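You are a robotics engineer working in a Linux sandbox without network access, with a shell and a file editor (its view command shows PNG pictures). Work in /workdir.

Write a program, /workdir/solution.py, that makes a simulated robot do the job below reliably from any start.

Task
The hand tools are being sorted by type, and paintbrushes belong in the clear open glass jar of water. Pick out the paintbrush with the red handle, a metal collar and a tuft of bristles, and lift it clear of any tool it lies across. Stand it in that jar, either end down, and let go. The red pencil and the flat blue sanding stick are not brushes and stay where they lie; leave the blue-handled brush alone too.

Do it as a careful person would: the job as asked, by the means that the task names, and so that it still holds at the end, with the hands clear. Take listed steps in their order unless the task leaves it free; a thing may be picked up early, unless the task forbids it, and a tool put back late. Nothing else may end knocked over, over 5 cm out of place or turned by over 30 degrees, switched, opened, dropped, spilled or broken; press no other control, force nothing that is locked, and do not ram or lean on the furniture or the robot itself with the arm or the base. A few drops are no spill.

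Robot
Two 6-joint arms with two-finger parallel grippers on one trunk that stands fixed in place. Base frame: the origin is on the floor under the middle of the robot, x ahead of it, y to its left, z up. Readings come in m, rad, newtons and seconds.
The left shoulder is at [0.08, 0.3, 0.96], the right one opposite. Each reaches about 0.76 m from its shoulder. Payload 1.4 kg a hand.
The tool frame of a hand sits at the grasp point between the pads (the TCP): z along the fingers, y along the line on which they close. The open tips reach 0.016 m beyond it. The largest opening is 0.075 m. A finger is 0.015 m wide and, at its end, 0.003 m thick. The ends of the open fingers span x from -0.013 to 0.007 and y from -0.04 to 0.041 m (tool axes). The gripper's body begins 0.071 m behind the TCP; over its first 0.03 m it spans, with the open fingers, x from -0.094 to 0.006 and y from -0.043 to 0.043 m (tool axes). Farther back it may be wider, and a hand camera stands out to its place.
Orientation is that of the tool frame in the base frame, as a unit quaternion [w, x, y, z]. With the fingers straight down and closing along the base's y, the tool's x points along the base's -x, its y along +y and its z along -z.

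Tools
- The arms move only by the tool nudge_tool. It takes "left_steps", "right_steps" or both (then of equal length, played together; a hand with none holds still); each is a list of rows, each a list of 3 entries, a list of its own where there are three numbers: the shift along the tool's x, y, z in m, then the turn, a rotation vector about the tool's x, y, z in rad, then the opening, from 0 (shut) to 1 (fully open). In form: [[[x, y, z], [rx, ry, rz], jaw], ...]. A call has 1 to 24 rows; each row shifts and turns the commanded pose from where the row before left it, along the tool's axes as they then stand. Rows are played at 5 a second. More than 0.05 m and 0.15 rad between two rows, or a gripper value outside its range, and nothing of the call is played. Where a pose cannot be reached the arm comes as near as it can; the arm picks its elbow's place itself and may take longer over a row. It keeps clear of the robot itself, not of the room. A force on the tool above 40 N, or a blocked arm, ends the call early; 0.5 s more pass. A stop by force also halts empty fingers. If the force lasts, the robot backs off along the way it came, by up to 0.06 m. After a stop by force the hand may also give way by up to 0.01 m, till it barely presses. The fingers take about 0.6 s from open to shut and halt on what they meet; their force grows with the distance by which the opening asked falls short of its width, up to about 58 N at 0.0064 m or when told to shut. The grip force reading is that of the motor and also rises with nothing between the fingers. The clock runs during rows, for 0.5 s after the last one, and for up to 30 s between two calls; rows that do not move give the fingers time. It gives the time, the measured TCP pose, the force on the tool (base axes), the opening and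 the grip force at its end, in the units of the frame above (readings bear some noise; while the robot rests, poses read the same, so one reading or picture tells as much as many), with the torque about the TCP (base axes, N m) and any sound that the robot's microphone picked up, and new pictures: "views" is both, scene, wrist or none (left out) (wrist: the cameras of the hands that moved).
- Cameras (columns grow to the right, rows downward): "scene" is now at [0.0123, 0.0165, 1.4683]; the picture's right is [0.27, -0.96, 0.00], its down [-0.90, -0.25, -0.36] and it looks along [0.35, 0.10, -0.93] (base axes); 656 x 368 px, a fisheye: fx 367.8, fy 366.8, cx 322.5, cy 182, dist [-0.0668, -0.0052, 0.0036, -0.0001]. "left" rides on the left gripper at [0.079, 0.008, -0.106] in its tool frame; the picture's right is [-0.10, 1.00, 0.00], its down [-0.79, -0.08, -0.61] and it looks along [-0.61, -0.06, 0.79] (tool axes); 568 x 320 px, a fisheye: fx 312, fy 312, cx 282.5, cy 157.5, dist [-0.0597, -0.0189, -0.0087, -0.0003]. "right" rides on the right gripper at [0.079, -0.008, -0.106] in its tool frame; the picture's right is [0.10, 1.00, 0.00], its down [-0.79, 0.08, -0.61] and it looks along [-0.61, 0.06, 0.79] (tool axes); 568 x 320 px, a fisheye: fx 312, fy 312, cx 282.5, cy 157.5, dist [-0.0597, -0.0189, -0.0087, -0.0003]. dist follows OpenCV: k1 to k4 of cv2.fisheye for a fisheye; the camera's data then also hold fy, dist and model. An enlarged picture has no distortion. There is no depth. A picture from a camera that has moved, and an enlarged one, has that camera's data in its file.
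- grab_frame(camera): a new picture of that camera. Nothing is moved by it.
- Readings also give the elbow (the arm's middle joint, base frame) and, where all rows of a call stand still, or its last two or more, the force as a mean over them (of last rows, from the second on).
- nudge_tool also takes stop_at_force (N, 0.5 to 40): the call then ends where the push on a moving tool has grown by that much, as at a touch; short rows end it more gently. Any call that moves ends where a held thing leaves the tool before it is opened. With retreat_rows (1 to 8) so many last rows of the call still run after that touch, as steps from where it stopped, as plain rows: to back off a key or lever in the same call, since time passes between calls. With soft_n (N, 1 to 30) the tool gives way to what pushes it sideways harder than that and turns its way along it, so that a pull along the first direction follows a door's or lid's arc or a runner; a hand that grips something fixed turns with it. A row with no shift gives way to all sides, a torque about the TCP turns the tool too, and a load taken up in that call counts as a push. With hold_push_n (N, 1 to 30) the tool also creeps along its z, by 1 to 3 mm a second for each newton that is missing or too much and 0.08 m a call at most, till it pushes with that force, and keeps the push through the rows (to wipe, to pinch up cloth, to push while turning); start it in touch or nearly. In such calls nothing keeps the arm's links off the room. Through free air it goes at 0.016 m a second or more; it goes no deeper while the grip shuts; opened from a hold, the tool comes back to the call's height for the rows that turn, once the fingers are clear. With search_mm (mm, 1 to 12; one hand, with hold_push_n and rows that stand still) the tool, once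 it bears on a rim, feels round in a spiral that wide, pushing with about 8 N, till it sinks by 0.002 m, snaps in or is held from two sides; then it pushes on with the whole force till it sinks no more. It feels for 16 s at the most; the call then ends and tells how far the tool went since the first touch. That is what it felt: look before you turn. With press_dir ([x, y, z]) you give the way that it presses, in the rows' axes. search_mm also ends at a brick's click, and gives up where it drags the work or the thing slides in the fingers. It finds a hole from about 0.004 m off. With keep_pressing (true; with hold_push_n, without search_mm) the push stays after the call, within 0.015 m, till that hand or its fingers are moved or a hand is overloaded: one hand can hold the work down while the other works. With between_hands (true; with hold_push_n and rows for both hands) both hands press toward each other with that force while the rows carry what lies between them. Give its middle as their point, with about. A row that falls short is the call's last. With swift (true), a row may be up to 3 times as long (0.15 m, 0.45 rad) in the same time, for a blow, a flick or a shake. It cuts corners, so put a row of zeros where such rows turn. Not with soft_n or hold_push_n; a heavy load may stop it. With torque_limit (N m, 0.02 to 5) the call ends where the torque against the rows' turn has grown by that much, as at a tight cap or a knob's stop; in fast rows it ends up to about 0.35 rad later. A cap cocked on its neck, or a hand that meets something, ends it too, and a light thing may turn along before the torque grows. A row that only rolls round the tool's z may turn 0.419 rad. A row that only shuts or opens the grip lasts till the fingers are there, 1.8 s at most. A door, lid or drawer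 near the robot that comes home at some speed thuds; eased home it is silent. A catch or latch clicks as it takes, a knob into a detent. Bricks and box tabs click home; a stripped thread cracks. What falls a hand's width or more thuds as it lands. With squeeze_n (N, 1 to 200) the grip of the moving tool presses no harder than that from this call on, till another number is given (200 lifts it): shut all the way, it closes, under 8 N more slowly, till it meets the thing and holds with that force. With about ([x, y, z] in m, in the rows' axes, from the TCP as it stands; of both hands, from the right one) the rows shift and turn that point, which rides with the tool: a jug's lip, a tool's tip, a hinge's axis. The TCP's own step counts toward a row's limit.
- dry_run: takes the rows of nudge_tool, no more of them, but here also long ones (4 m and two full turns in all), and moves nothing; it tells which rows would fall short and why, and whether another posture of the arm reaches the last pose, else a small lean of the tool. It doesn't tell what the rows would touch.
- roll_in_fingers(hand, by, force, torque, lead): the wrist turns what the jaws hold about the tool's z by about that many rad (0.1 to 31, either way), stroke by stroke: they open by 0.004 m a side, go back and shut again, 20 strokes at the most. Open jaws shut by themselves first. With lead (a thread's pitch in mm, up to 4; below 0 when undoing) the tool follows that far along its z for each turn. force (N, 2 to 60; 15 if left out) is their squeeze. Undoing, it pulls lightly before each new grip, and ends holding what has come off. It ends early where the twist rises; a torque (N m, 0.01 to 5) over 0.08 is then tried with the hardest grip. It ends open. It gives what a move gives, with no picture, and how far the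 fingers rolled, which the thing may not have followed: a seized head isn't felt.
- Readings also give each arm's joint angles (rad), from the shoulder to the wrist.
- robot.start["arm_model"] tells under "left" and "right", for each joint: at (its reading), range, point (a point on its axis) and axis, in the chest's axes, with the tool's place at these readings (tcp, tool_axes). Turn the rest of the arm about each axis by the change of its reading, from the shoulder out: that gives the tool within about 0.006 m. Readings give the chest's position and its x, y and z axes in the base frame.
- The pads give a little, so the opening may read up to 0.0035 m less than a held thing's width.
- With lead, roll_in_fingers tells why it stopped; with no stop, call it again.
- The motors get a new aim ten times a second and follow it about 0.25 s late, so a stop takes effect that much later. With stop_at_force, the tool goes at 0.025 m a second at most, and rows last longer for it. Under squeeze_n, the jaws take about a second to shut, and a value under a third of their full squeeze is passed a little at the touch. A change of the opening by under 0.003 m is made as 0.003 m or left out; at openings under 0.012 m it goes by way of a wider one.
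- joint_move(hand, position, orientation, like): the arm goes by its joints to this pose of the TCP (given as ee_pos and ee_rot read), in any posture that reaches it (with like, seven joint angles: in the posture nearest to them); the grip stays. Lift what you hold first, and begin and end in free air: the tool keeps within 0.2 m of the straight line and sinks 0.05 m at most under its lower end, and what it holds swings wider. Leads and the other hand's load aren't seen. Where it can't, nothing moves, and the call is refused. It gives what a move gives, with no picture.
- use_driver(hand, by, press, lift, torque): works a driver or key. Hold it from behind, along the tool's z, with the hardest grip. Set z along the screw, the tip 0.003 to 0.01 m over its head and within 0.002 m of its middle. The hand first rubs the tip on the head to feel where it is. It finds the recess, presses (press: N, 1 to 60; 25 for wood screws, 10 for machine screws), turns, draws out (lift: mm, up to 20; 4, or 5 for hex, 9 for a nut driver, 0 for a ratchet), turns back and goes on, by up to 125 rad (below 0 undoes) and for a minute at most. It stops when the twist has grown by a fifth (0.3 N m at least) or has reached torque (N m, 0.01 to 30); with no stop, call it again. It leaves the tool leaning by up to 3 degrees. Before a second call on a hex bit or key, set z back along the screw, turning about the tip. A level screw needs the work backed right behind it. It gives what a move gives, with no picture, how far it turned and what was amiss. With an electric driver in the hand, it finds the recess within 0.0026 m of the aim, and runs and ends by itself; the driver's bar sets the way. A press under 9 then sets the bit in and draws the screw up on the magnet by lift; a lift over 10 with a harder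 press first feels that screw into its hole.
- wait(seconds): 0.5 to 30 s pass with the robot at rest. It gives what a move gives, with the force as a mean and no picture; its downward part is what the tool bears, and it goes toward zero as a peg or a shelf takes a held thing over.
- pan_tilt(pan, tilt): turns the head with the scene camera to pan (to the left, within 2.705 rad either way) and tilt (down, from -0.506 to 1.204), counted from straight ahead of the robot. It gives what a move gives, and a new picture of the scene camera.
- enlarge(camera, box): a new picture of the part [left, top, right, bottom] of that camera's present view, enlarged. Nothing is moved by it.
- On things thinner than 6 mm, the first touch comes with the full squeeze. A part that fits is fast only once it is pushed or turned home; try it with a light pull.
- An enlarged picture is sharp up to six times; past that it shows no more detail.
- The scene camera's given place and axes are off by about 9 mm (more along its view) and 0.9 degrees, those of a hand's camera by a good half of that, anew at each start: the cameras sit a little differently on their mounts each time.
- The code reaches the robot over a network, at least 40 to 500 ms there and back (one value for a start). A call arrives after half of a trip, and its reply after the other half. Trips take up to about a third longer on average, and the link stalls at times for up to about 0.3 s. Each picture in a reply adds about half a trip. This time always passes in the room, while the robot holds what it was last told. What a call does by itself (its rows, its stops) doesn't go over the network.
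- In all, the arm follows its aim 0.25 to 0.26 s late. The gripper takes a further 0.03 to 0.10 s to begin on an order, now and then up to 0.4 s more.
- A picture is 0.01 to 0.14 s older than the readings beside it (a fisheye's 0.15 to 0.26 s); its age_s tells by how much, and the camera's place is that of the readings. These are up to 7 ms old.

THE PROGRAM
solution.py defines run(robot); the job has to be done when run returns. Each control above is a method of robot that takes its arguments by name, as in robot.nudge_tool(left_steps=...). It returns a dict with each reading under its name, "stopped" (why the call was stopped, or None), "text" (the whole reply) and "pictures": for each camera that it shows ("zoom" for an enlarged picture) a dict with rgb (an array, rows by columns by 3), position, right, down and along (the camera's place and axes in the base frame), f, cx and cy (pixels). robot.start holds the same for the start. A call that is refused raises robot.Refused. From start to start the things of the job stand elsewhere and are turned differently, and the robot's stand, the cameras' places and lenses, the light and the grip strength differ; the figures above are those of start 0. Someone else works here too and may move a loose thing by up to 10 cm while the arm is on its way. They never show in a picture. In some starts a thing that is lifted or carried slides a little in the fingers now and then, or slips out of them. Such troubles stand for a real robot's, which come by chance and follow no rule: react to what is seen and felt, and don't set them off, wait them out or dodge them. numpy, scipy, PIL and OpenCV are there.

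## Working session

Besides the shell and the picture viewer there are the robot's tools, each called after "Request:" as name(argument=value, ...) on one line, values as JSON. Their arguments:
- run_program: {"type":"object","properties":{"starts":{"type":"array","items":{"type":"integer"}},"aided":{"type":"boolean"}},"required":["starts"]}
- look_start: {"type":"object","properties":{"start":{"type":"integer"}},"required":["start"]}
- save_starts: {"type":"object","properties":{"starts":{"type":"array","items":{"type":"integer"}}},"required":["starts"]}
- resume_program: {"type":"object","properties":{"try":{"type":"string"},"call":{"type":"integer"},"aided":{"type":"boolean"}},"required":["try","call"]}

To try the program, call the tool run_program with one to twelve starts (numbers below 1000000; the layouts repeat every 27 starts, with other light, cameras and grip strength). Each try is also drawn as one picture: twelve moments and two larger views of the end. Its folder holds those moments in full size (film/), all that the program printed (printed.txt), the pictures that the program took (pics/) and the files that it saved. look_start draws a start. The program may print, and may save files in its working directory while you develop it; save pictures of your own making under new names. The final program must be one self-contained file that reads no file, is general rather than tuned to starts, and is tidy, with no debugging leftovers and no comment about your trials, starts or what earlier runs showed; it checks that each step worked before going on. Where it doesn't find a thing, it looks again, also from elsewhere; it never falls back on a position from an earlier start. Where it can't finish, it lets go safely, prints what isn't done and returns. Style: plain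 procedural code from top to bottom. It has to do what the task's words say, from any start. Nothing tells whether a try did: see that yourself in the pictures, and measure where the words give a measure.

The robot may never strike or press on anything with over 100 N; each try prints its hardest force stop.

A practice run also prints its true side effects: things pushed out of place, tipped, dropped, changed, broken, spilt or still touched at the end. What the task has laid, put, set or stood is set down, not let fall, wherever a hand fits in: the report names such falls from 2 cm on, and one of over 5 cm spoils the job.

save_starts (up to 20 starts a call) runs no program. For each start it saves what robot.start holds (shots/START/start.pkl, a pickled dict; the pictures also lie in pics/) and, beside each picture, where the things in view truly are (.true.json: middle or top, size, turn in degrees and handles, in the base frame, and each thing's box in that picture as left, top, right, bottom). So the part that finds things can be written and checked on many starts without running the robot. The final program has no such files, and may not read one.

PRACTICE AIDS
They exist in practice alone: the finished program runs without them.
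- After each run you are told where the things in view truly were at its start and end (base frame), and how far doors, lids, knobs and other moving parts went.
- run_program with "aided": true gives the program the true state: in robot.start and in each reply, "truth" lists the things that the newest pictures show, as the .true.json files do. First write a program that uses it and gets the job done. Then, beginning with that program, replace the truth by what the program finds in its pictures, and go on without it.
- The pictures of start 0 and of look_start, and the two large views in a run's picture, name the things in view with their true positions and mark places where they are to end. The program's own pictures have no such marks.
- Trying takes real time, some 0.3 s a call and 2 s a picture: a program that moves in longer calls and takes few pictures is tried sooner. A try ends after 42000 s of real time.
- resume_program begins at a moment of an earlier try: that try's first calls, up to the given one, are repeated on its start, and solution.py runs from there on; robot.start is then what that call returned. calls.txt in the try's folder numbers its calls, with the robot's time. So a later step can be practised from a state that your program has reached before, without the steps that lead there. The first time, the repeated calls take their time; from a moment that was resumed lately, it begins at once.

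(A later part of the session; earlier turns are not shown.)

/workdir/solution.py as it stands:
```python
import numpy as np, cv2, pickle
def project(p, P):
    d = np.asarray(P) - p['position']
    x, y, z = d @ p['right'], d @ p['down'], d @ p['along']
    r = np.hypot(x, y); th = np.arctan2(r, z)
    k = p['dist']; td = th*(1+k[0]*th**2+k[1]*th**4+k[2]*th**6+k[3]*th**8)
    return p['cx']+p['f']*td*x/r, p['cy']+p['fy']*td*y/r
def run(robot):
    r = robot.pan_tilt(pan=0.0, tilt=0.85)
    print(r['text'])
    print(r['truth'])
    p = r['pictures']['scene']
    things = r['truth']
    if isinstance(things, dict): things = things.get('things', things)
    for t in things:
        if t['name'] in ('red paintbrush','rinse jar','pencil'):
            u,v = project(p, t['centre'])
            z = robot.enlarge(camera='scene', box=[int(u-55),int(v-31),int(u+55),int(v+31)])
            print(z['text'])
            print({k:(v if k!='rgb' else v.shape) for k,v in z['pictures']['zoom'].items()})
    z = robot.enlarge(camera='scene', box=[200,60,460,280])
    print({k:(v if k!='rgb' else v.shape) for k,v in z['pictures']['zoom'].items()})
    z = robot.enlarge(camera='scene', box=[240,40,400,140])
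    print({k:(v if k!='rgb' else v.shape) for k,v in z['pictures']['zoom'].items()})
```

Request:
run_program(starts=[0], aided=true)

```text
start 0: the program ran to its end; ended at 5 s after 6 calls; force stops 0; side effects: none; picture: runs/003_start0/film.png
truly, at the start (base frame, m): red paintbrush middle [0.62, 0.098, 0.809], turned -90.0 degrees; rinse jar middle [0.549, -0.056, 0.836], turned 69.0 degrees; pencil middle [0.51, 0.12, 0.804], turned -80.0 degrees; sanding stick middle [0.62, 0.1, 0.803], turned -20.0 degrees
truly, at the end (base frame, m): red paintbrush middle [0.62, 0.098, 0.809], turned -90.0 degrees; rinse jar middle [0.549, -0.056, 0.836], turned 69.0 degrees; pencil middle [0.51, 0.12, 0.804], turned -80.0 degrees; sanding stick middle [0.62, 0.1, 0.803], turned -20.0 degrees
1, 1.197]
right_ee_pos: [0.3977, -0.299, 0.8845]
right_ee_rot: [0.002, -0.005, 1.0, -0.002]
right_wrist_force: [0.0, 0.1, -1.0]
right_wrist_torque: [-0.03, -0.01, 0.02]
right_grip_width: 0.075
right_grasp_force: 0.0
right_joint angles: [0.005, 0.468, 0.0, 1.628, 1.044, 1.574, -0.005]
right_elbow: [0.1991, -0.2989, 1.1961]
chest position: [-0.0, -0.0001, 0.96]
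chest axes: [[1.0, 0.0, 0.0], [0.0, 1.0, 0.0], [0.0, 0.0, 1.0]]
head pan, tilt: [0.002, 0.852]
[{'name': 'red paintbrush', 'centre': [0.62, 0.098, 0.809], 'size': [0.174, 0.007, 0.007], 'yaw': -90.0, 'tilt': 1, 'foot_top_z': [0.804, 0.813]}, {'name': 'rinse jar', 'centre': [0.549, -0.056, 0.836], 'size': [0.066, 0.066, 0.072], 'yaw': 69.0, 'tilt': 0, 'foot_top_z': [0.8, 0.872]}, {'name': 'pencil', 'centre': [0.51, 0.12, 0.804], 'size': [0.172, 0.008, 0.008], 'yaw': -80.0, 'tilt': 0, 'foot_top_z': [0.8, 0.808]}, {'name': 'sanding stick', 'centre': [0.62, 0.1, 0.803], 'size': [0.14, 0.018, 0.006], 'yaw': -20.0, 'tilt': 0, 'foot_top_z': [0.8, 0.806]}]
5.79 times; it has an f, cx and cy of its own
{'position': array([4.0600e-02, 2.0000e-04, 1.4942e+00]), 'right': array([ 0.0015, -1.    ,  0.    ]), 'down': array([-0.7518, -0.0011, -0.6594]), 'along': array([ 0.6594,  0.001 , -0.7518]), 'f': 2131.0, 'cx': 571.1, 'cy': 291.7, 'age_s': 0.205, 'rgb': (656, 656, 3)}
5.83 times; it has an f, cx and cy of its own
{'position': array([4.0600e-02, 2.0000e-04, 1.4942e+00]), 'right': array([ 0.0015, -1.    ,  0.    ]), 'down': array([-0.7518, -0.0011, -0.6594]), 'along': array([ 0.6594,  0.001 , -0.7518]), 'f': 2143.5, 'cx': 179.9, 'cy': 195.7, 'age_s': 0.215, 'rgb': (656, 656, 3)}
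5.66 times; it has an f, cx and cy of its own
{'position': array([4.0600e-02, 2.0000e-04, 1.4942e+00]), 'right': array([ 0.0015, -1.    ,  0.    ]), 'down': array([-0.7518, -0.0011, -0.6594]), 'along': array([ 0.6594,  0.001 , -0.7518]), 'f': 2082.7, 'cx': 641.9, 'cy': 66.4, 'age_s': 0.224, 'rgb': (656, 656, 3)}
{'position': array([4.0600e-02, 2.0000e-04, 1.4942e+00]), 'right': array([ 0.0015, -1.    ,  0.    ]), 'down': array([-0.7518, -0.0011, -0.6594]), 'along': array([ 0.6594,  0.001 , -0.7518]), 'f': 836.7, 'cx': 306.7, 'cy': 360.7, 'age_s': 0.223, 'rgb': (656, 656, 3)}
{'position': array([4.0600e-02, 2.0000e-04, 1.4942e+00]), 'right': array([ 0.0015, -1.    ,  0.    ]), 'down': array([-0.7518, -0.0011, -0.6594]), 'along': array([ 0.6594,  0.001 , -0.7518]), 'f': 1385.2, 'cx': 338.4, 'cy': 699.8, 'age_s': 0.222, 'rgb': (656, 656, 3)}
```

```bash
cd /workdir; ls -R runs/003_start0; cat runs/003_start0/calls.txt; python3 -c "
import cv2,glob,numpy as np
fs=sorted(glob.glob('runs/003_start0/pics/*zoom*.png'))
ims=[cv2.imread(f) for f in fs]
cv2.imwrite('m.png',np.vstack([np.hstack(ims[:2]),np.hstack([ims[2],ims[4]])]))
"
```

```text
runs/003_start0:
calls.txt
film
film.png
pics
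printed.txt
solution.py

runs/003_start0/film:
00_0s.png
01_0s.png
02_0s.png
03_1s.png
04_1s.png
05_1s.png
06_1s.png
07_1s.png
08_1s.png
09_5s.png
10_5s.png
11_5s.png

runs/003_start0/pics:
000_left.json
000_left.png
000_right.json
000_right.png
000_scene.json
000_scene.png
001_scene.json
001_scene.png
002_zoom.json
002_zoom.png
003_zoom.json
003_zoom.png
004_zoom.json
004_zoom.png
005_zoom.json
005_zoom.png
006_zoom.json
006_zoom.png
1 1.5 s pan_tilt
2 2.1 s enlarge
3 2.7 s enlarge
4 3.4 s enlarge
5 4.0 s enlarge
6 4.6 s enlarge
```

View /workdir/m.png

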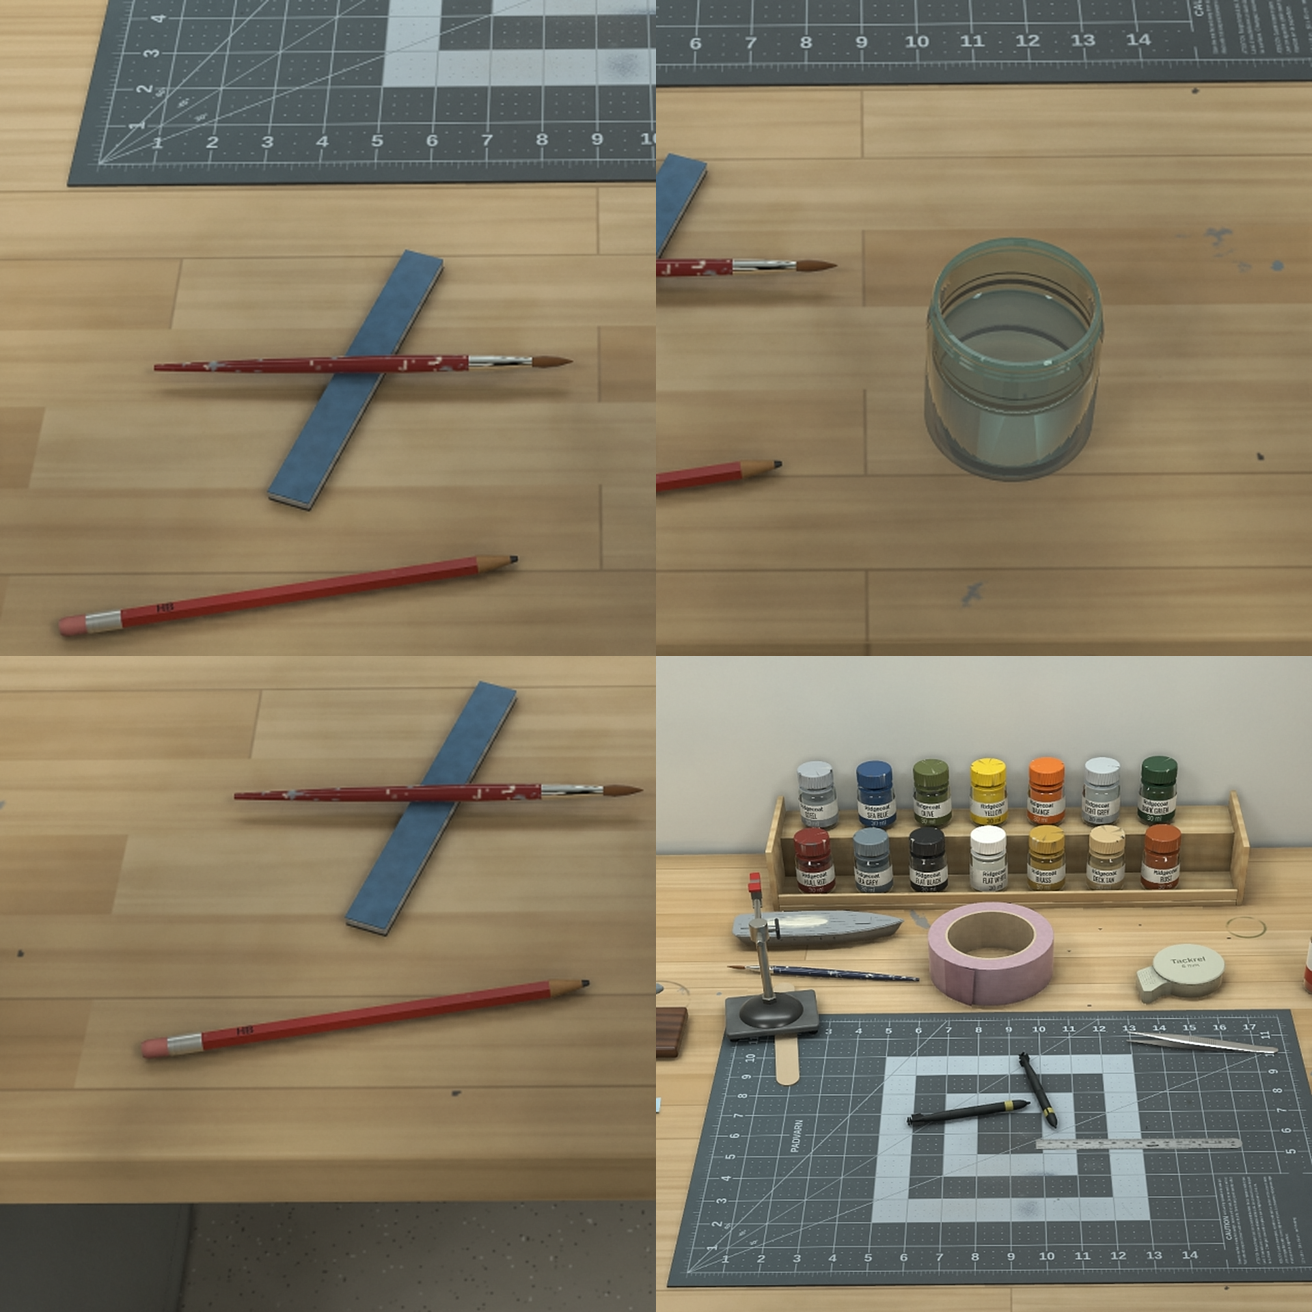

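View /workdir/runs/003_start0/film.png

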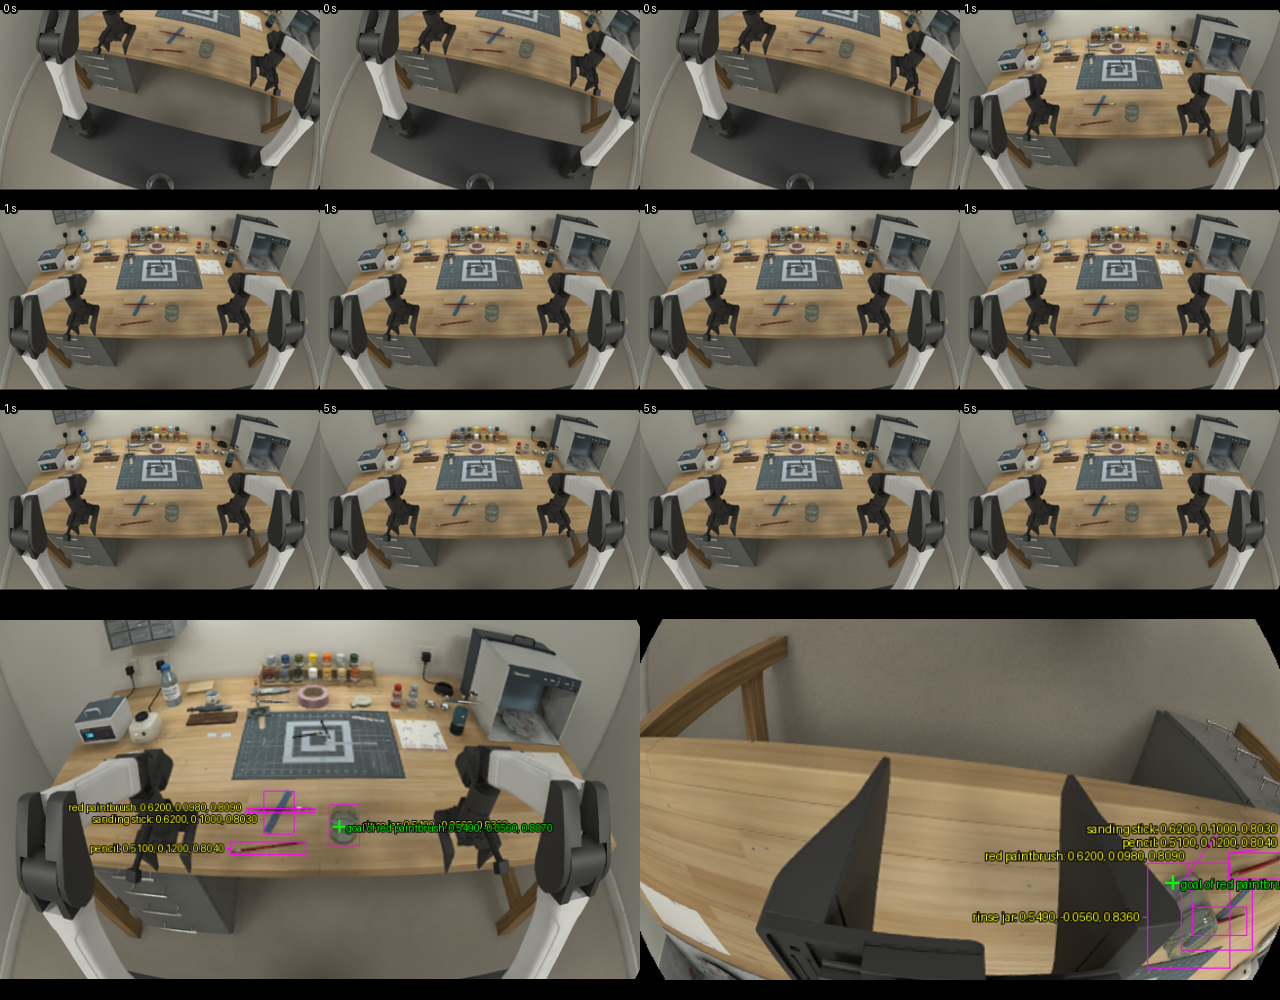

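```bash
mkdir -p /workdir/dev; cd /workdir/dev; cat > kin.py <<'EOF'
import numpy as np, pickle
from scipy.spatial.transform import Rotation as Rot
from scipy.optimize import least_squares
J=[0,1,3,4,5,6]
def rot(axis, a): return Rot.from_rotvec(np.asarray(axis,float)/np.linalg.norm(axis)*a).as_matrix()
def fk(m,q,chest=np.array([0,0,.96])):
    R=np.eye(3); t=np.zeros(3); ax=[]; pt=[]
    for k,j in enumerate(J):
        a=np.array(m['axis'][j]); p=np.array(m['point'][j])
        ax.append(R@a); pt.append(R@p+t+chest)
        Rj=rot(a,q[k]-m['at'][j])
        t=t+R@(p-Rj@p); R=R@Rj
    return R@np.array(m['tcp'])+t+chest, R@np.array(m['tool_axes']).T, np.array(ax), np.array(pt)
def ik(m,p,R,q=None):
    rng=np.array(m['range'])[J]
    q=np.array(m['at'])[J] if q is None else q.copy()
    for i in range(60):
        P,Q,ax,pt=fk(m,q)
        e=np.r_[p-P,0.2*Rot.from_matrix(R@Q.T).as_rotvec()]
        if np.linalg.norm(e)<1e-4: break
        Jm=np.vstack([np.cross(ax,P-pt).T,0.2*ax.T])
        dq=Jm.T@np.linalg.solve(Jm@Jm.T+1e-4*np.eye(6),e)
        dq*=min(1,0.4/np.abs(dq).max())
        q=np.clip(q+dq,rng[:,0],rng[:,1])
    return q,np.linalg.norm(e)
if __name__=='__main__':
    s=pickle.load(open('../shots/0/start.pkl','rb')); m=s['arm_model']['left']
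    np.set_printoptions(precision=2,suppress=True)
    for c in [(0.62,0.098),(0.62,0.148),(0.57,0.048),(0.70,0.05)]:
      for sign in (1,-1):
        d=np.array([0,-sign,0.])
        for b in (0,20):
          for t in range(0,60,5):
            up=rot(d,np.radians(t)*sign)@np.array([0,0,1.])
            if up[0]>0: up=rot(d,-np.radians(t)*sign)@np.array([0,0,1.])
            bb=np.radians(b)
            z=-up*np.cos(bb)+d*np.sin(bb); x=d*np.cos(bb)+up*np.sin(bb)
            R=np.c_[x,np.cross(z,x),z]
            p=np.array([*c,0.815])-d*0.04
            q,e=ik(m,p,R)
            if e<1e-3 and q[2]>0.45:
                print(c,sign,b,t,q);break
EOF
python3 kin.py; python3 -c "
import pickle
for i in (1,5,17):
    s=pickle.load(open(f'../shots/{i}/start.pkl','rb')); print(s['arm_model']['left']['point'], {k:v for k,v in s['pictures']['left'].items() if k!='rgb'},{k:v for k,v in s['pictures']['scene'].items() if k in ('f','cx','cy','dist')})
"
```

```text
(0.62, 0.098) 1 0 15 [0.22 1.14 0.76 0.99 1.63 1.79]
(0.62, 0.098) 1 20 10 [0.12 1.26 0.6  1.06 1.24 1.69]
(0.62, 0.098) -1 0 30 [ 0.54  1.26  0.61  0.81  1.83 -1.09]
(0.62, 0.098) -1 20 50 [ 0.65  1.37  0.62  0.61  2.35 -0.99]
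(0.62, 0.148) 1 0 10 [0.13 1.25 0.52 1.19 1.59 1.7 ]
(0.62, 0.148) 1 20 10 [0.03 1.25 0.63 1.08 1.23 1.6 ]
(0.62, 0.148) -1 0 25 [ 0.45  1.18  0.74  0.83  1.76 -1.16]
(0.62, 0.148) -1 20 40 [ 0.55  1.28  0.72  0.71  2.23 -1.04]
(0.57, 0.048) 1 0 5 [0.33 1.19 0.64 1.23 1.6  1.9 ]
(0.57, 0.048) 1 20 0 [0.22 1.2  0.72 1.15 1.23 1.8 ]
(0.57, 0.048) -1 0 25 [ 0.65  1.32  0.46  1.01  1.83 -0.97]
(0.57, 0.048) -1 20 50 [ 0.77  1.38  0.57  0.76  2.41 -0.83]
(0.7, 0.05) 1 0 35 [0.3  1.33 0.53 0.7  1.74 1.82]
(0.7, 0.05) 1 20 35 [0.2  1.31 0.65 0.52 1.34 1.74]
[[0.06, 0.3, -0.0409], [0.08, 0.3001, 0.0], [0.08, 0.3001, 0.0], [0.1984, 0.3007, 0.2359], [0.4412, 0.3021, 0.1675], [0.4795, 0.3023, 0.0929], [0.4395, 0.3023, 0.0582]] {'position': array([0.3153, 0.3097, 0.9965]), 'right': array([0.0977, 0.9952, 0.0047]), 'down': array([ 0.7962, -0.081 ,  0.5997]), 'along': array([ 0.5972, -0.0548, -0.8002]), 'f': 312.0, 'cx': 282.5, 'cy': 157.5, 'fy': 312.0, 'dist': array([-0.0597, -0.0189, -0.0087, -0.0003]), 'model': 'fisheye', 'age_s': 0.202} {'f': 367.8, 'cx': 322.5, 'cy': 182.0, 'dist': array([-0.0668, -0.0052,  0.0036, -0.0001])}
[[0.06, 0.3, -0.0409], [0.08, 0.2999, 0.0], [0.08, 0.2999, 0.0], [0.1988, 0.2998, 0.2357], [0.441, 0.2994, 0.1652], [0.4806, 0.2993, 0.0912], [0.4411, 0.2992, 0.0559]] {'position': array([0.3169, 0.3085, 0.9923]), 'right': array([ 0.1048,  0.9944, -0.009 ]), 'down': array([ 0.786 , -0.0773,  0.6134]), 'along': array([ 0.6093, -0.0713, -0.7897]), 'f': 312.0, 'cx': 282.5, 'cy': 157.5, 'fy': 312.0, 'dist': array([-0.0597, -0.0189, -0.0087, -0.0003]), 'model': 'fisheye', 'age_s': 0.189} {'f': 367.8, 'cx': 322.5, 'cy': 182.0, 'dist': array([-0.0668, -0.0052,  0.0036, -0.0001])}
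[[0.06, 0.3, -0.0409], [0.08, 0.2999, 0.0], [0.08, 0.2999, 0.0], [0.1988, 0.2993, 0.2358], [0.4411, 0.2982, 0.1658], [0.4811, 0.298, 0.092], [0.4418, 0.2984, 0.0565]] {'position': array([0.3191, 0.3076, 0.9917]), 'right': array([0.108 , 0.9942, 0.006 ]), 'down': array([ 0.7823, -0.0887,  0.6166]), 'along': array([ 0.6136, -0.0619, -0.7873]), 'f': 312.0, 'cx': 282.5, 'cy': 157.5, 'fy': 312.0, 'dist': array([-0.0597, -0.0189, -0.0087, -0.0003]), 'model': 'fisheye', 'age_s': 0.192} {'f': 367.8, 'cx': 322.5, 'cy': 182.0, 'dist': array([-0.0668, -0.0052,  0.0036, -0.0001])}
```

```bash
cd /workdir; cat > dev/base.py <<'EOF'
import numpy as np, cv2, pickle
from scipy.spatial.transform import Rotation as Rot
np.set_printoptions(precision=4,suppress=True,linewidth=200)
UP=np.array([0,0,1.])
def rot(axis, a): return Rot.from_rotvec(np.asarray(axis,float)/np.linalg.norm(axis)*a).as_matrix()
def project(p, P):
    d = np.asarray(P) - p['position']
    x, y, z = d @ p['right'], d @ p['down'], d @ p['along']
    r = np.hypot(x, y); th = np.arctan2(r, z)
    k = p['dist']; td = th*(1+k[0]*th**2+k[1]*th**4+k[2]*th**6+k[3]*th**8)
    return p['cx']+p['f']*td*x/r, p['cy']+p['fy']*td*y/r
def pose(r,h):
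    w,x,y,z=r[h+'_ee_rot']
    return np.array(r[h+'_ee_pos']), Rot.from_quat([x,y,z,w]).as_matrix()
def rows(p0,R0,p1,R1,jaw,step=0.03,turn=0.12):
    rv=Rot.from_matrix(R0.T@R1).as_rotvec()
    n=int(max(1,np.ceil(np.linalg.norm(p1-p0)/step),np.ceil(np.linalg.norm(rv)/turn)))
    out=[]
    for i in range(n):
        R=R0@Rot.from_rotvec(rv*i/n).as_matrix()
        out.append([(R.T@(p1-p0)/n).tolist(),(rv/n).tolist(),jaw])
    return out
def show(tag,r,h='left',p=None,R=None):
    P,Q=pose(r,h)
    print(tag,'t',r['t'],'pos',P,'err',None if p is None else P-p,None if R is None else np.degrees(Rot.from_matrix(Q@R.T).as_rotvec()).round(1),'F',r[h+'_wrist_force'],'w',r[h+'_grip_width'],r[h+'_grasp_force'],'stop',r['stopped'],'q',r[h+'_joint angles'])
def truth(r,name):
    for t in r.get('truth',[]) or []:
        if t['name']==name: return t
EOF
cp dev/base.py solution.py; cat >> solution.py <<'EOF'
def run(robot):
    r = robot.pan_tilt(pan=0.0, tilt=0.85)
    c=np.array(truth(r,'red paintbrush')['centre']); jar=np.array(truth(r,'rinse jar')['centre'])
    d=np.array([0,-1.,0]); t=np.radians(13); b=np.radians(20)
    up=np.array([-np.sin(t),0,np.cos(t)])
    z=-up*np.cos(b)+d*np.sin(b); x=d*np.cos(b)+up*np.sin(b)
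    R=np.c_[x,np.cross(z,x),z]
    g=c-d*0.04
    cp,cR=pose(r,'left')
    def go(p,R,jaw,tag,step=0.03,**kw):
        nonlocal cp,cR
        rs=rows(cp,cR,p,R,jaw,step)
        for i in range(0,len(rs),24):
            r=robot.nudge_tool(left_steps=rs[i:i+24],**kw)
        cp,cR=p,R
        show(tag,r,'left',p,R)
        tb=truth(r,'red paintbrush')
        if tb: print('    brush',tb['centre'],tb['yaw'],tb['tilt'],tb['foot_top_z'])
        return r
    r=go(g-z*0.11,R,1.0,'pre',views='both')
    print(r['text'])
    r=go(cp,cR,1.0,'still',views='wrist')
    r=go(cp,cR,0.35,'jaw',views='wrist')
    r=go(g-z*0.06,R,0.35,'pre2',views='both')
    r=go(g-z*0.035,R,0.35,'pre3',views='both')
    p=r['pictures']['scene']; u,v=project(p,g)
    robot.enlarge(camera='scene',box=[int(u-55),int(v-70),int(u+55),int(v+40)])
    r=robot.nudge_tool(left_steps=[[[0,0,0],[0,0,0],0.35]]*12,hold_push_n=3,views='both')
    show('push',r); print(r['text'])
    robot.enlarge(camera='scene',box=[int(u-55),int(v-70),int(u+55),int(v+40)])
    robot.enlarge(camera='left',box=[200,40,380,220])
    r=robot.nudge_tool(left_steps=[[[0,0,0],[0,0,0],0.0]],views='both')
    show('shut',r); print(r['text'])
    robot.enlarge(camera='scene',box=[int(u-55),int(v-70),int(u+55),int(v+40)])
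    cp,cR=pose(r,'left')
    r=go(cp+UP*0.1,cR,0,'lift',views='both')
    robot.enlarge(camera='scene',box=[int(u-55),int(v-100),int(u+55),int(v+10)])
EOF
```

```text
(no output)
```

Request:
run_program(starts=[0], aided=true)

```text
start 0: the program ran to its end; ended at 23 s after 14 calls; force stops 0; side effects: round brush is still touched; picture: runs/004_start0/film.png
truly, at the start (base frame, m): red paintbrush middle [0.62, 0.098, 0.809], turned -90.0 degrees; rinse jar middle [0.549, -0.056, 0.836], turned 69.0 degrees; pencil middle [0.51, 0.12, 0.804], turned -80.0 degrees; sanding stick middle [0.62, 0.1, 0.803], turned -20.0 degrees
truly, at the end (base frame, m): red paintbrush middle [0.618, 0.096, 0.902], turned -92.0 degrees; rinse jar middle [0.549, -0.056, 0.836], turned 69.0 degrees; sanding stick middle [0.619, 0.099, 0.803], turned -20.0 degrees; pencil middle [0.51, 0.12, 0.804], turned -80.0 degrees; cutting mat top [0.89, 0.0, 0.802], turned -90.0 degrees; model torpedo middle [0.922, 0.032, 0.806], turned -77.0 degrees; steel rule middle [0.885, -0.099, 0.802], turned -90.0 degrees; decal middle [0.94, 0.295, 0.801], its own corners [[0.929, 0.309, 0.802], [0.932, 0.279, 0.802], [0.952, 0.281, 0.8], [0.949, 0.311, 0.8]], 100% lying open; model torpedo middle [0.95, -0.023, 0.806], turned -165.0 degrees; decal middle [0.945, 0.345, 0.801], its own corners [[0.937, 0.361, 0.801], [0.933, 0.332, 0.801], [0.953, 0.329, 0.801], [0.957, 0.358, 0.801]], 100% lying open; wooden stirring stick middle [1.037, 0.189, 0.803], turned -83.0 degrees
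029 -0.0004  0.0072] [-0.3 -0.4 -0.1] F [-10.7, 1.7, 0.5] w 0.0262 0.0 stop None q [0.099, 1.059, 0.0, 0.88, 0.935, 1.241, 1.672]
    brush [0.62, 0.098, 0.809] -90.0 1 [0.804, 0.813]
push t 16.1 pos [0.6165 0.1376 0.8163] err None None F [-12.5, 0.5, 1.4] w 0.0262 0.0 stop None q [0.12, 1.145, 0.0, 0.843, 0.885, 1.246, 1.695]
t: 16.1
left_ee_pos: [0.6165, 0.1376, 0.8163]
left_ee_rot: [-0.045, -0.677, 0.706, -0.203]
left_wrist_force: [-12.5, 0.5, 1.4]
left_mean force: [-10.35, 1.55, 1.49]
left_wrist_torque: [-0.04, 0.0, -0.03]
left_grip_width: 0.0262
left_grasp_force: 0.0
left_joint angles: [0.12, 1.145, 0.0, 0.843, 0.885, 1.246, 1.695]
left_elbow: [0.319, 0.269, 1.0689]
right_ee_pos: [0.3977, -0.299, 0.8845]
right_ee_rot: [0.002, -0.005, 1.0, -0.002]
right_wrist_force: [0.2, 0.2, -0.9]
right_mean force: [0.15, 0.06, 0.01]
right_wrist_torque: [0.0, 0.04, 0.01]
right_grip_width: 0.075
right_grasp_force: 0.1
right_joint angles: [0.005, 0.468, 0.0, 1.628, 1.044, 1.574, -0.005]
right_elbow: [0.1991, -0.2989, 1.1961]
left joints allow a turn about the tool's z of: [0.524, -0.349]
chest position: [-0.0, -0.0001, 0.96]
chest axes: [[1.0, 0.0, 0.0], [0.0, 1.0, 0.0], [0.0, 0.0, 1.0]]
head pan, tilt: [0.002, 0.85]
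shut t 19.1 pos [0.617  0.1374 0.8165] err None None F [-7.9, 0.9, 1.3] w 0.0044 57.5 stop None q [0.12, 1.145, 0.0, 0.843, 0.881, 1.248, 1.695]
t: 19.1
left_ee_pos: [0.617, 0.1374, 0.8165]
left_ee_rot: [-0.043, -0.677, 0.706, -0.204]
left_wrist_force: [-7.9, 0.9, 1.3]
left_mean force: [-6.23, 1.18, 1.42]
left_wrist_torque: [0.03, 0.03, -0.01]
left_grip_width: 0.0044
left_grasp_force: 57.5
left_joint angles: [0.12, 1.145, 0.0, 0.843, 0.881, 1.248, 1.695]
left_elbow: [0.3181, 0.269, 1.0691]
right_ee_pos: [0.3977, -0.2991, 0.8845]
right_ee_rot: [0.002, -0.005, 1.0, -0.002]
right_wrist_force: [0.5, 0.3, 0.7]
right_mean force: [-0.07, 0.05, 0.19]
right_wrist_torque: [0.04, 0.01, -0.03]
right_grip_width: 0.075
right_grasp_force: 0.0
right_joint angles: [0.005, 0.468, 0.0, 1.628, 1.044, 1.574, -0.005]
right_elbow: [0.1991, -0.2989, 1.1961]
left joints allow a turn about the tool's z of: [0.524, -0.349]
chest position: [-0.0, -0.0001, 0.96]
chest axes: [[1.0, 0.0, 0.0], [0.0, 1.0, 0.0], [0.0, 0.0, 1.0]]
head pan, tilt: [0.002, 0.85]
lift t 21.9 pos [0.615  0.1366 0.9002] err [-0.002  -0.0008 -0.0163] [ 0.4  1.6 -0.2] F [-4.5, 0.9, -1.3] w 0.0044 57.5 stop None q [0.124, 1.208, 0.0, 0.377, 1.312, 1.25, 1.695]
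    brush [0.626, 0.095, 0.91] -92.0 30 [0.897, 0.924]
```

```bash
cd /workdir; grep -E "^(pre|still|jaw|push|shut|lift|    brush)" runs/004_start0/printed.txt; ls runs/004_start0/pics/*.png; cat > dev/mont.py <<'EOF'
import sys,cv2,numpy as np
def mont(fs,cols,out='/workdir/m.png',w=None):
    ims=[cv2.imread(f) if isinstance(f,str) else f for f in fs]
    w=w or max(i.shape[1] for i in ims)
    ims=[cv2.resize(i,(w,int(i.shape[0]*w/i.shape[1])),interpolation=cv2.INTER_AREA) if i.shape[1]!=w else i.copy() for i in ims]
    for i,f in zip(ims,fs):
        if isinstance(f,str): cv2.putText(i,f.split('/')[-3][-12:]+'/'+f.split('/')[-1][:-4] if f.count('/')>1 else f,(3,14),0,0.45,(0,255,255),1)
    rows=[]
    for k in range(0,len(ims),cols):
        r=ims[k:k+cols]; h=max(i.shape[0] for i in r)
        r=[np.pad(i,((0,h-i.shape[0]),(0,0),(0,0))) for i in r]
        r+= [np.zeros_like(r[0])]*(cols-len(r))
        rows.append(np.hstack(r))
    cv2.imwrite(out,np.vstack(rows))
if __name__=='__main__':
    mont(sys.argv[3:],int(sys.argv[1]),w=int(sys.argv[2]) or None)
EOF
python3 dev/mont.py 2 0 $(ls runs/004_start0/pics/*left.png | tail -8)
```

```text
pre t 5.4 pos [0.5929 0.179  0.9139] err [-0.0038  0.0034  0.0042] [ 0.3 -0.4  0.1] F [-12.2, 1.0, -1.4] w 0.075 0.1 stop None q [0.047, 0.923, 0.0, 0.871, 1.1, 1.239, 1.62]
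    brush [0.62, 0.098, 0.809] -90.0 1 [0.804, 0.813]
still t 6.9 pos [0.593  0.1788 0.9125] err [-0.0037  0.0032  0.0028] [ 0.4 -0.1  0. ] F [-7.2, 0.3, -0.8] w 0.075 0.1 stop None q [0.047, 0.927, 0.0, 0.869, 1.1, 1.239, 1.62]
    brush [0.62, 0.098, 0.809] -90.0 1 [0.804, 0.813]
jaw t 8.7 pos [0.5945 0.1786 0.9129] err [-0.0022  0.003   0.0032] [ 0.2 -0.6  0.1] F [1.6, 0.9, 0.9] w 0.0262 0.0 stop None q [0.047, 0.925, 0.0, 0.874, 1.089, 1.237, 1.62]
    brush [0.62, 0.098, 0.809] -90.0 1 [0.804, 0.813]
pre2 t 10.2 pos [0.6062 0.1572 0.8717] err [-0.0011 -0.0013  0.0078] [-0.3 -0.7 -0.1] F [0.6, 0.3, 1.9] w 0.0262 0.0 stop None q [0.086, 1.009, 0.0, 0.885, 0.977, 1.237, 1.66]
    brush [0.62, 0.098, 0.809] -90.0 1 [0.804, 0.813]
pre3 t 11.7 pos [0.6097 0.1496 0.8482] err [-0.0029 -0.0004  0.0072] [-0.3 -0.4 -0.1] F [-10.7, 1.7, 0.5] w 0.0262 0.0 stop None q [0.099, 1.059, 0.0, 0.88, 0.935, 1.241, 1.672]
    brush [0.62, 0.098, 0.809] -90.0 1 [0.804, 0.813]
push t 16.1 pos [0.6165 0.1376 0.8163] err None None F [-12.5, 0.5, 1.4] w 0.0262 0.0 stop None q [0.12, 1.145, 0.0, 0.843, 0.885, 1.246, 1.695]
shut t 19.1 pos [0.617  0.1374 0.8165] err None None F [-7.9, 0.9, 1.3] w 0.0044 57.5 stop None q [0.12, 1.145, 0.0, 0.843, 0.881, 1.248, 1.695]
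lift t 21.9 pos [0.615  0.1366 0.9002] err [-0.002  -0.0008 -0.0163] [ 0.4  1.6 -0.2] F [-4.5, 0.9, -1.3] w 0.0044 57.5 stop None q [0.124, 1.208, 0.0, 0.377, 1.312, 1.25, 1.695]
    brush [0.626, 0.095, 0.91] -92.0 30 [0.897, 0.924]
runs/004_start0/pics/000_left.png
runs/004_start0/pics/000_right.png
runs/004_start0/pics/000_scene.png
runs/004_start0/pics/001_scene.png
runs/004_start0/pics/002_left.png
runs/004_start0/pics/002_scene.png
runs/004_start0/pics/003_left.png
runs/004_start0/pics/004_left.png
runs/004_start0/pics/005_left.png
runs/004_start0/pics/005_scene.png
runs/004_start0/pics/006_left.png
runs/004_start0/pics/006_scene.png
runs/004_start0/pics/007_zoom.png
runs/004_start0/pics/008_left.png
runs/004_start0/pics/008_scene.png
runs/004_start0/pics/009_zoom.png
runs/004_start0/pics/010_zoom.png
runs/004_start0/pics/011_left.png
runs/004_start0/pics/011_scene.png
runs/004_start0/pics/012_zoom.png
runs/004_start0/pics/013_left.png
runs/004_start0/pics/013_scene.png
runs/004_start0/pics/014_zoom.png
```

View /workdir/m.png

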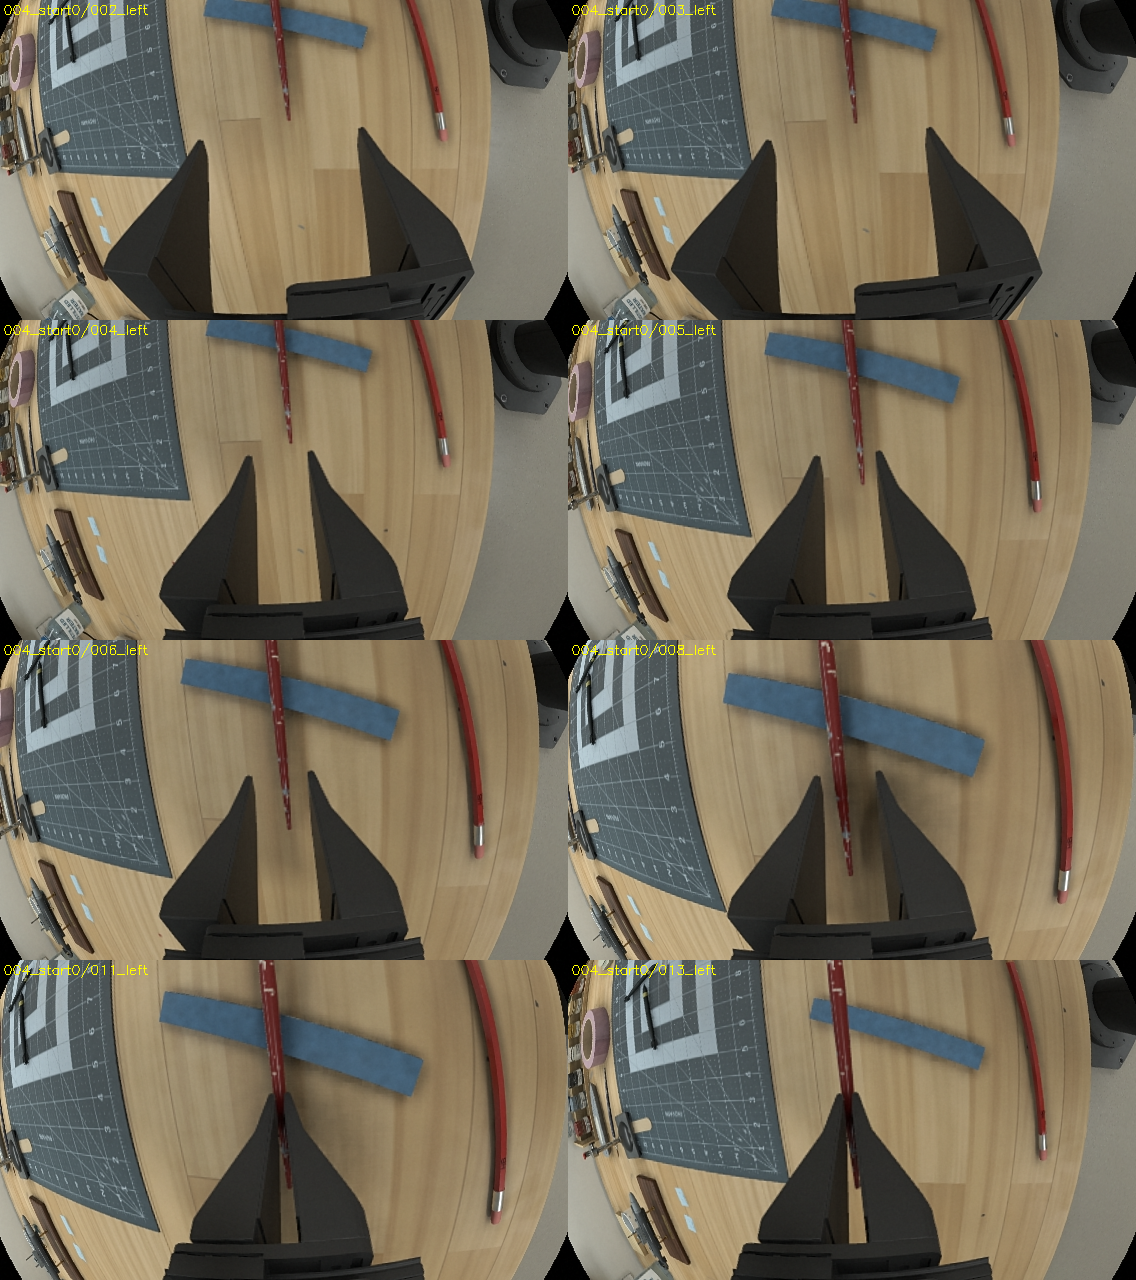

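```bash
cd /workdir; python3 dev/mont.py 2 0 runs/004_start0/pics/{009,010,012,014}_zoom.png
```

```text
(no output)
```

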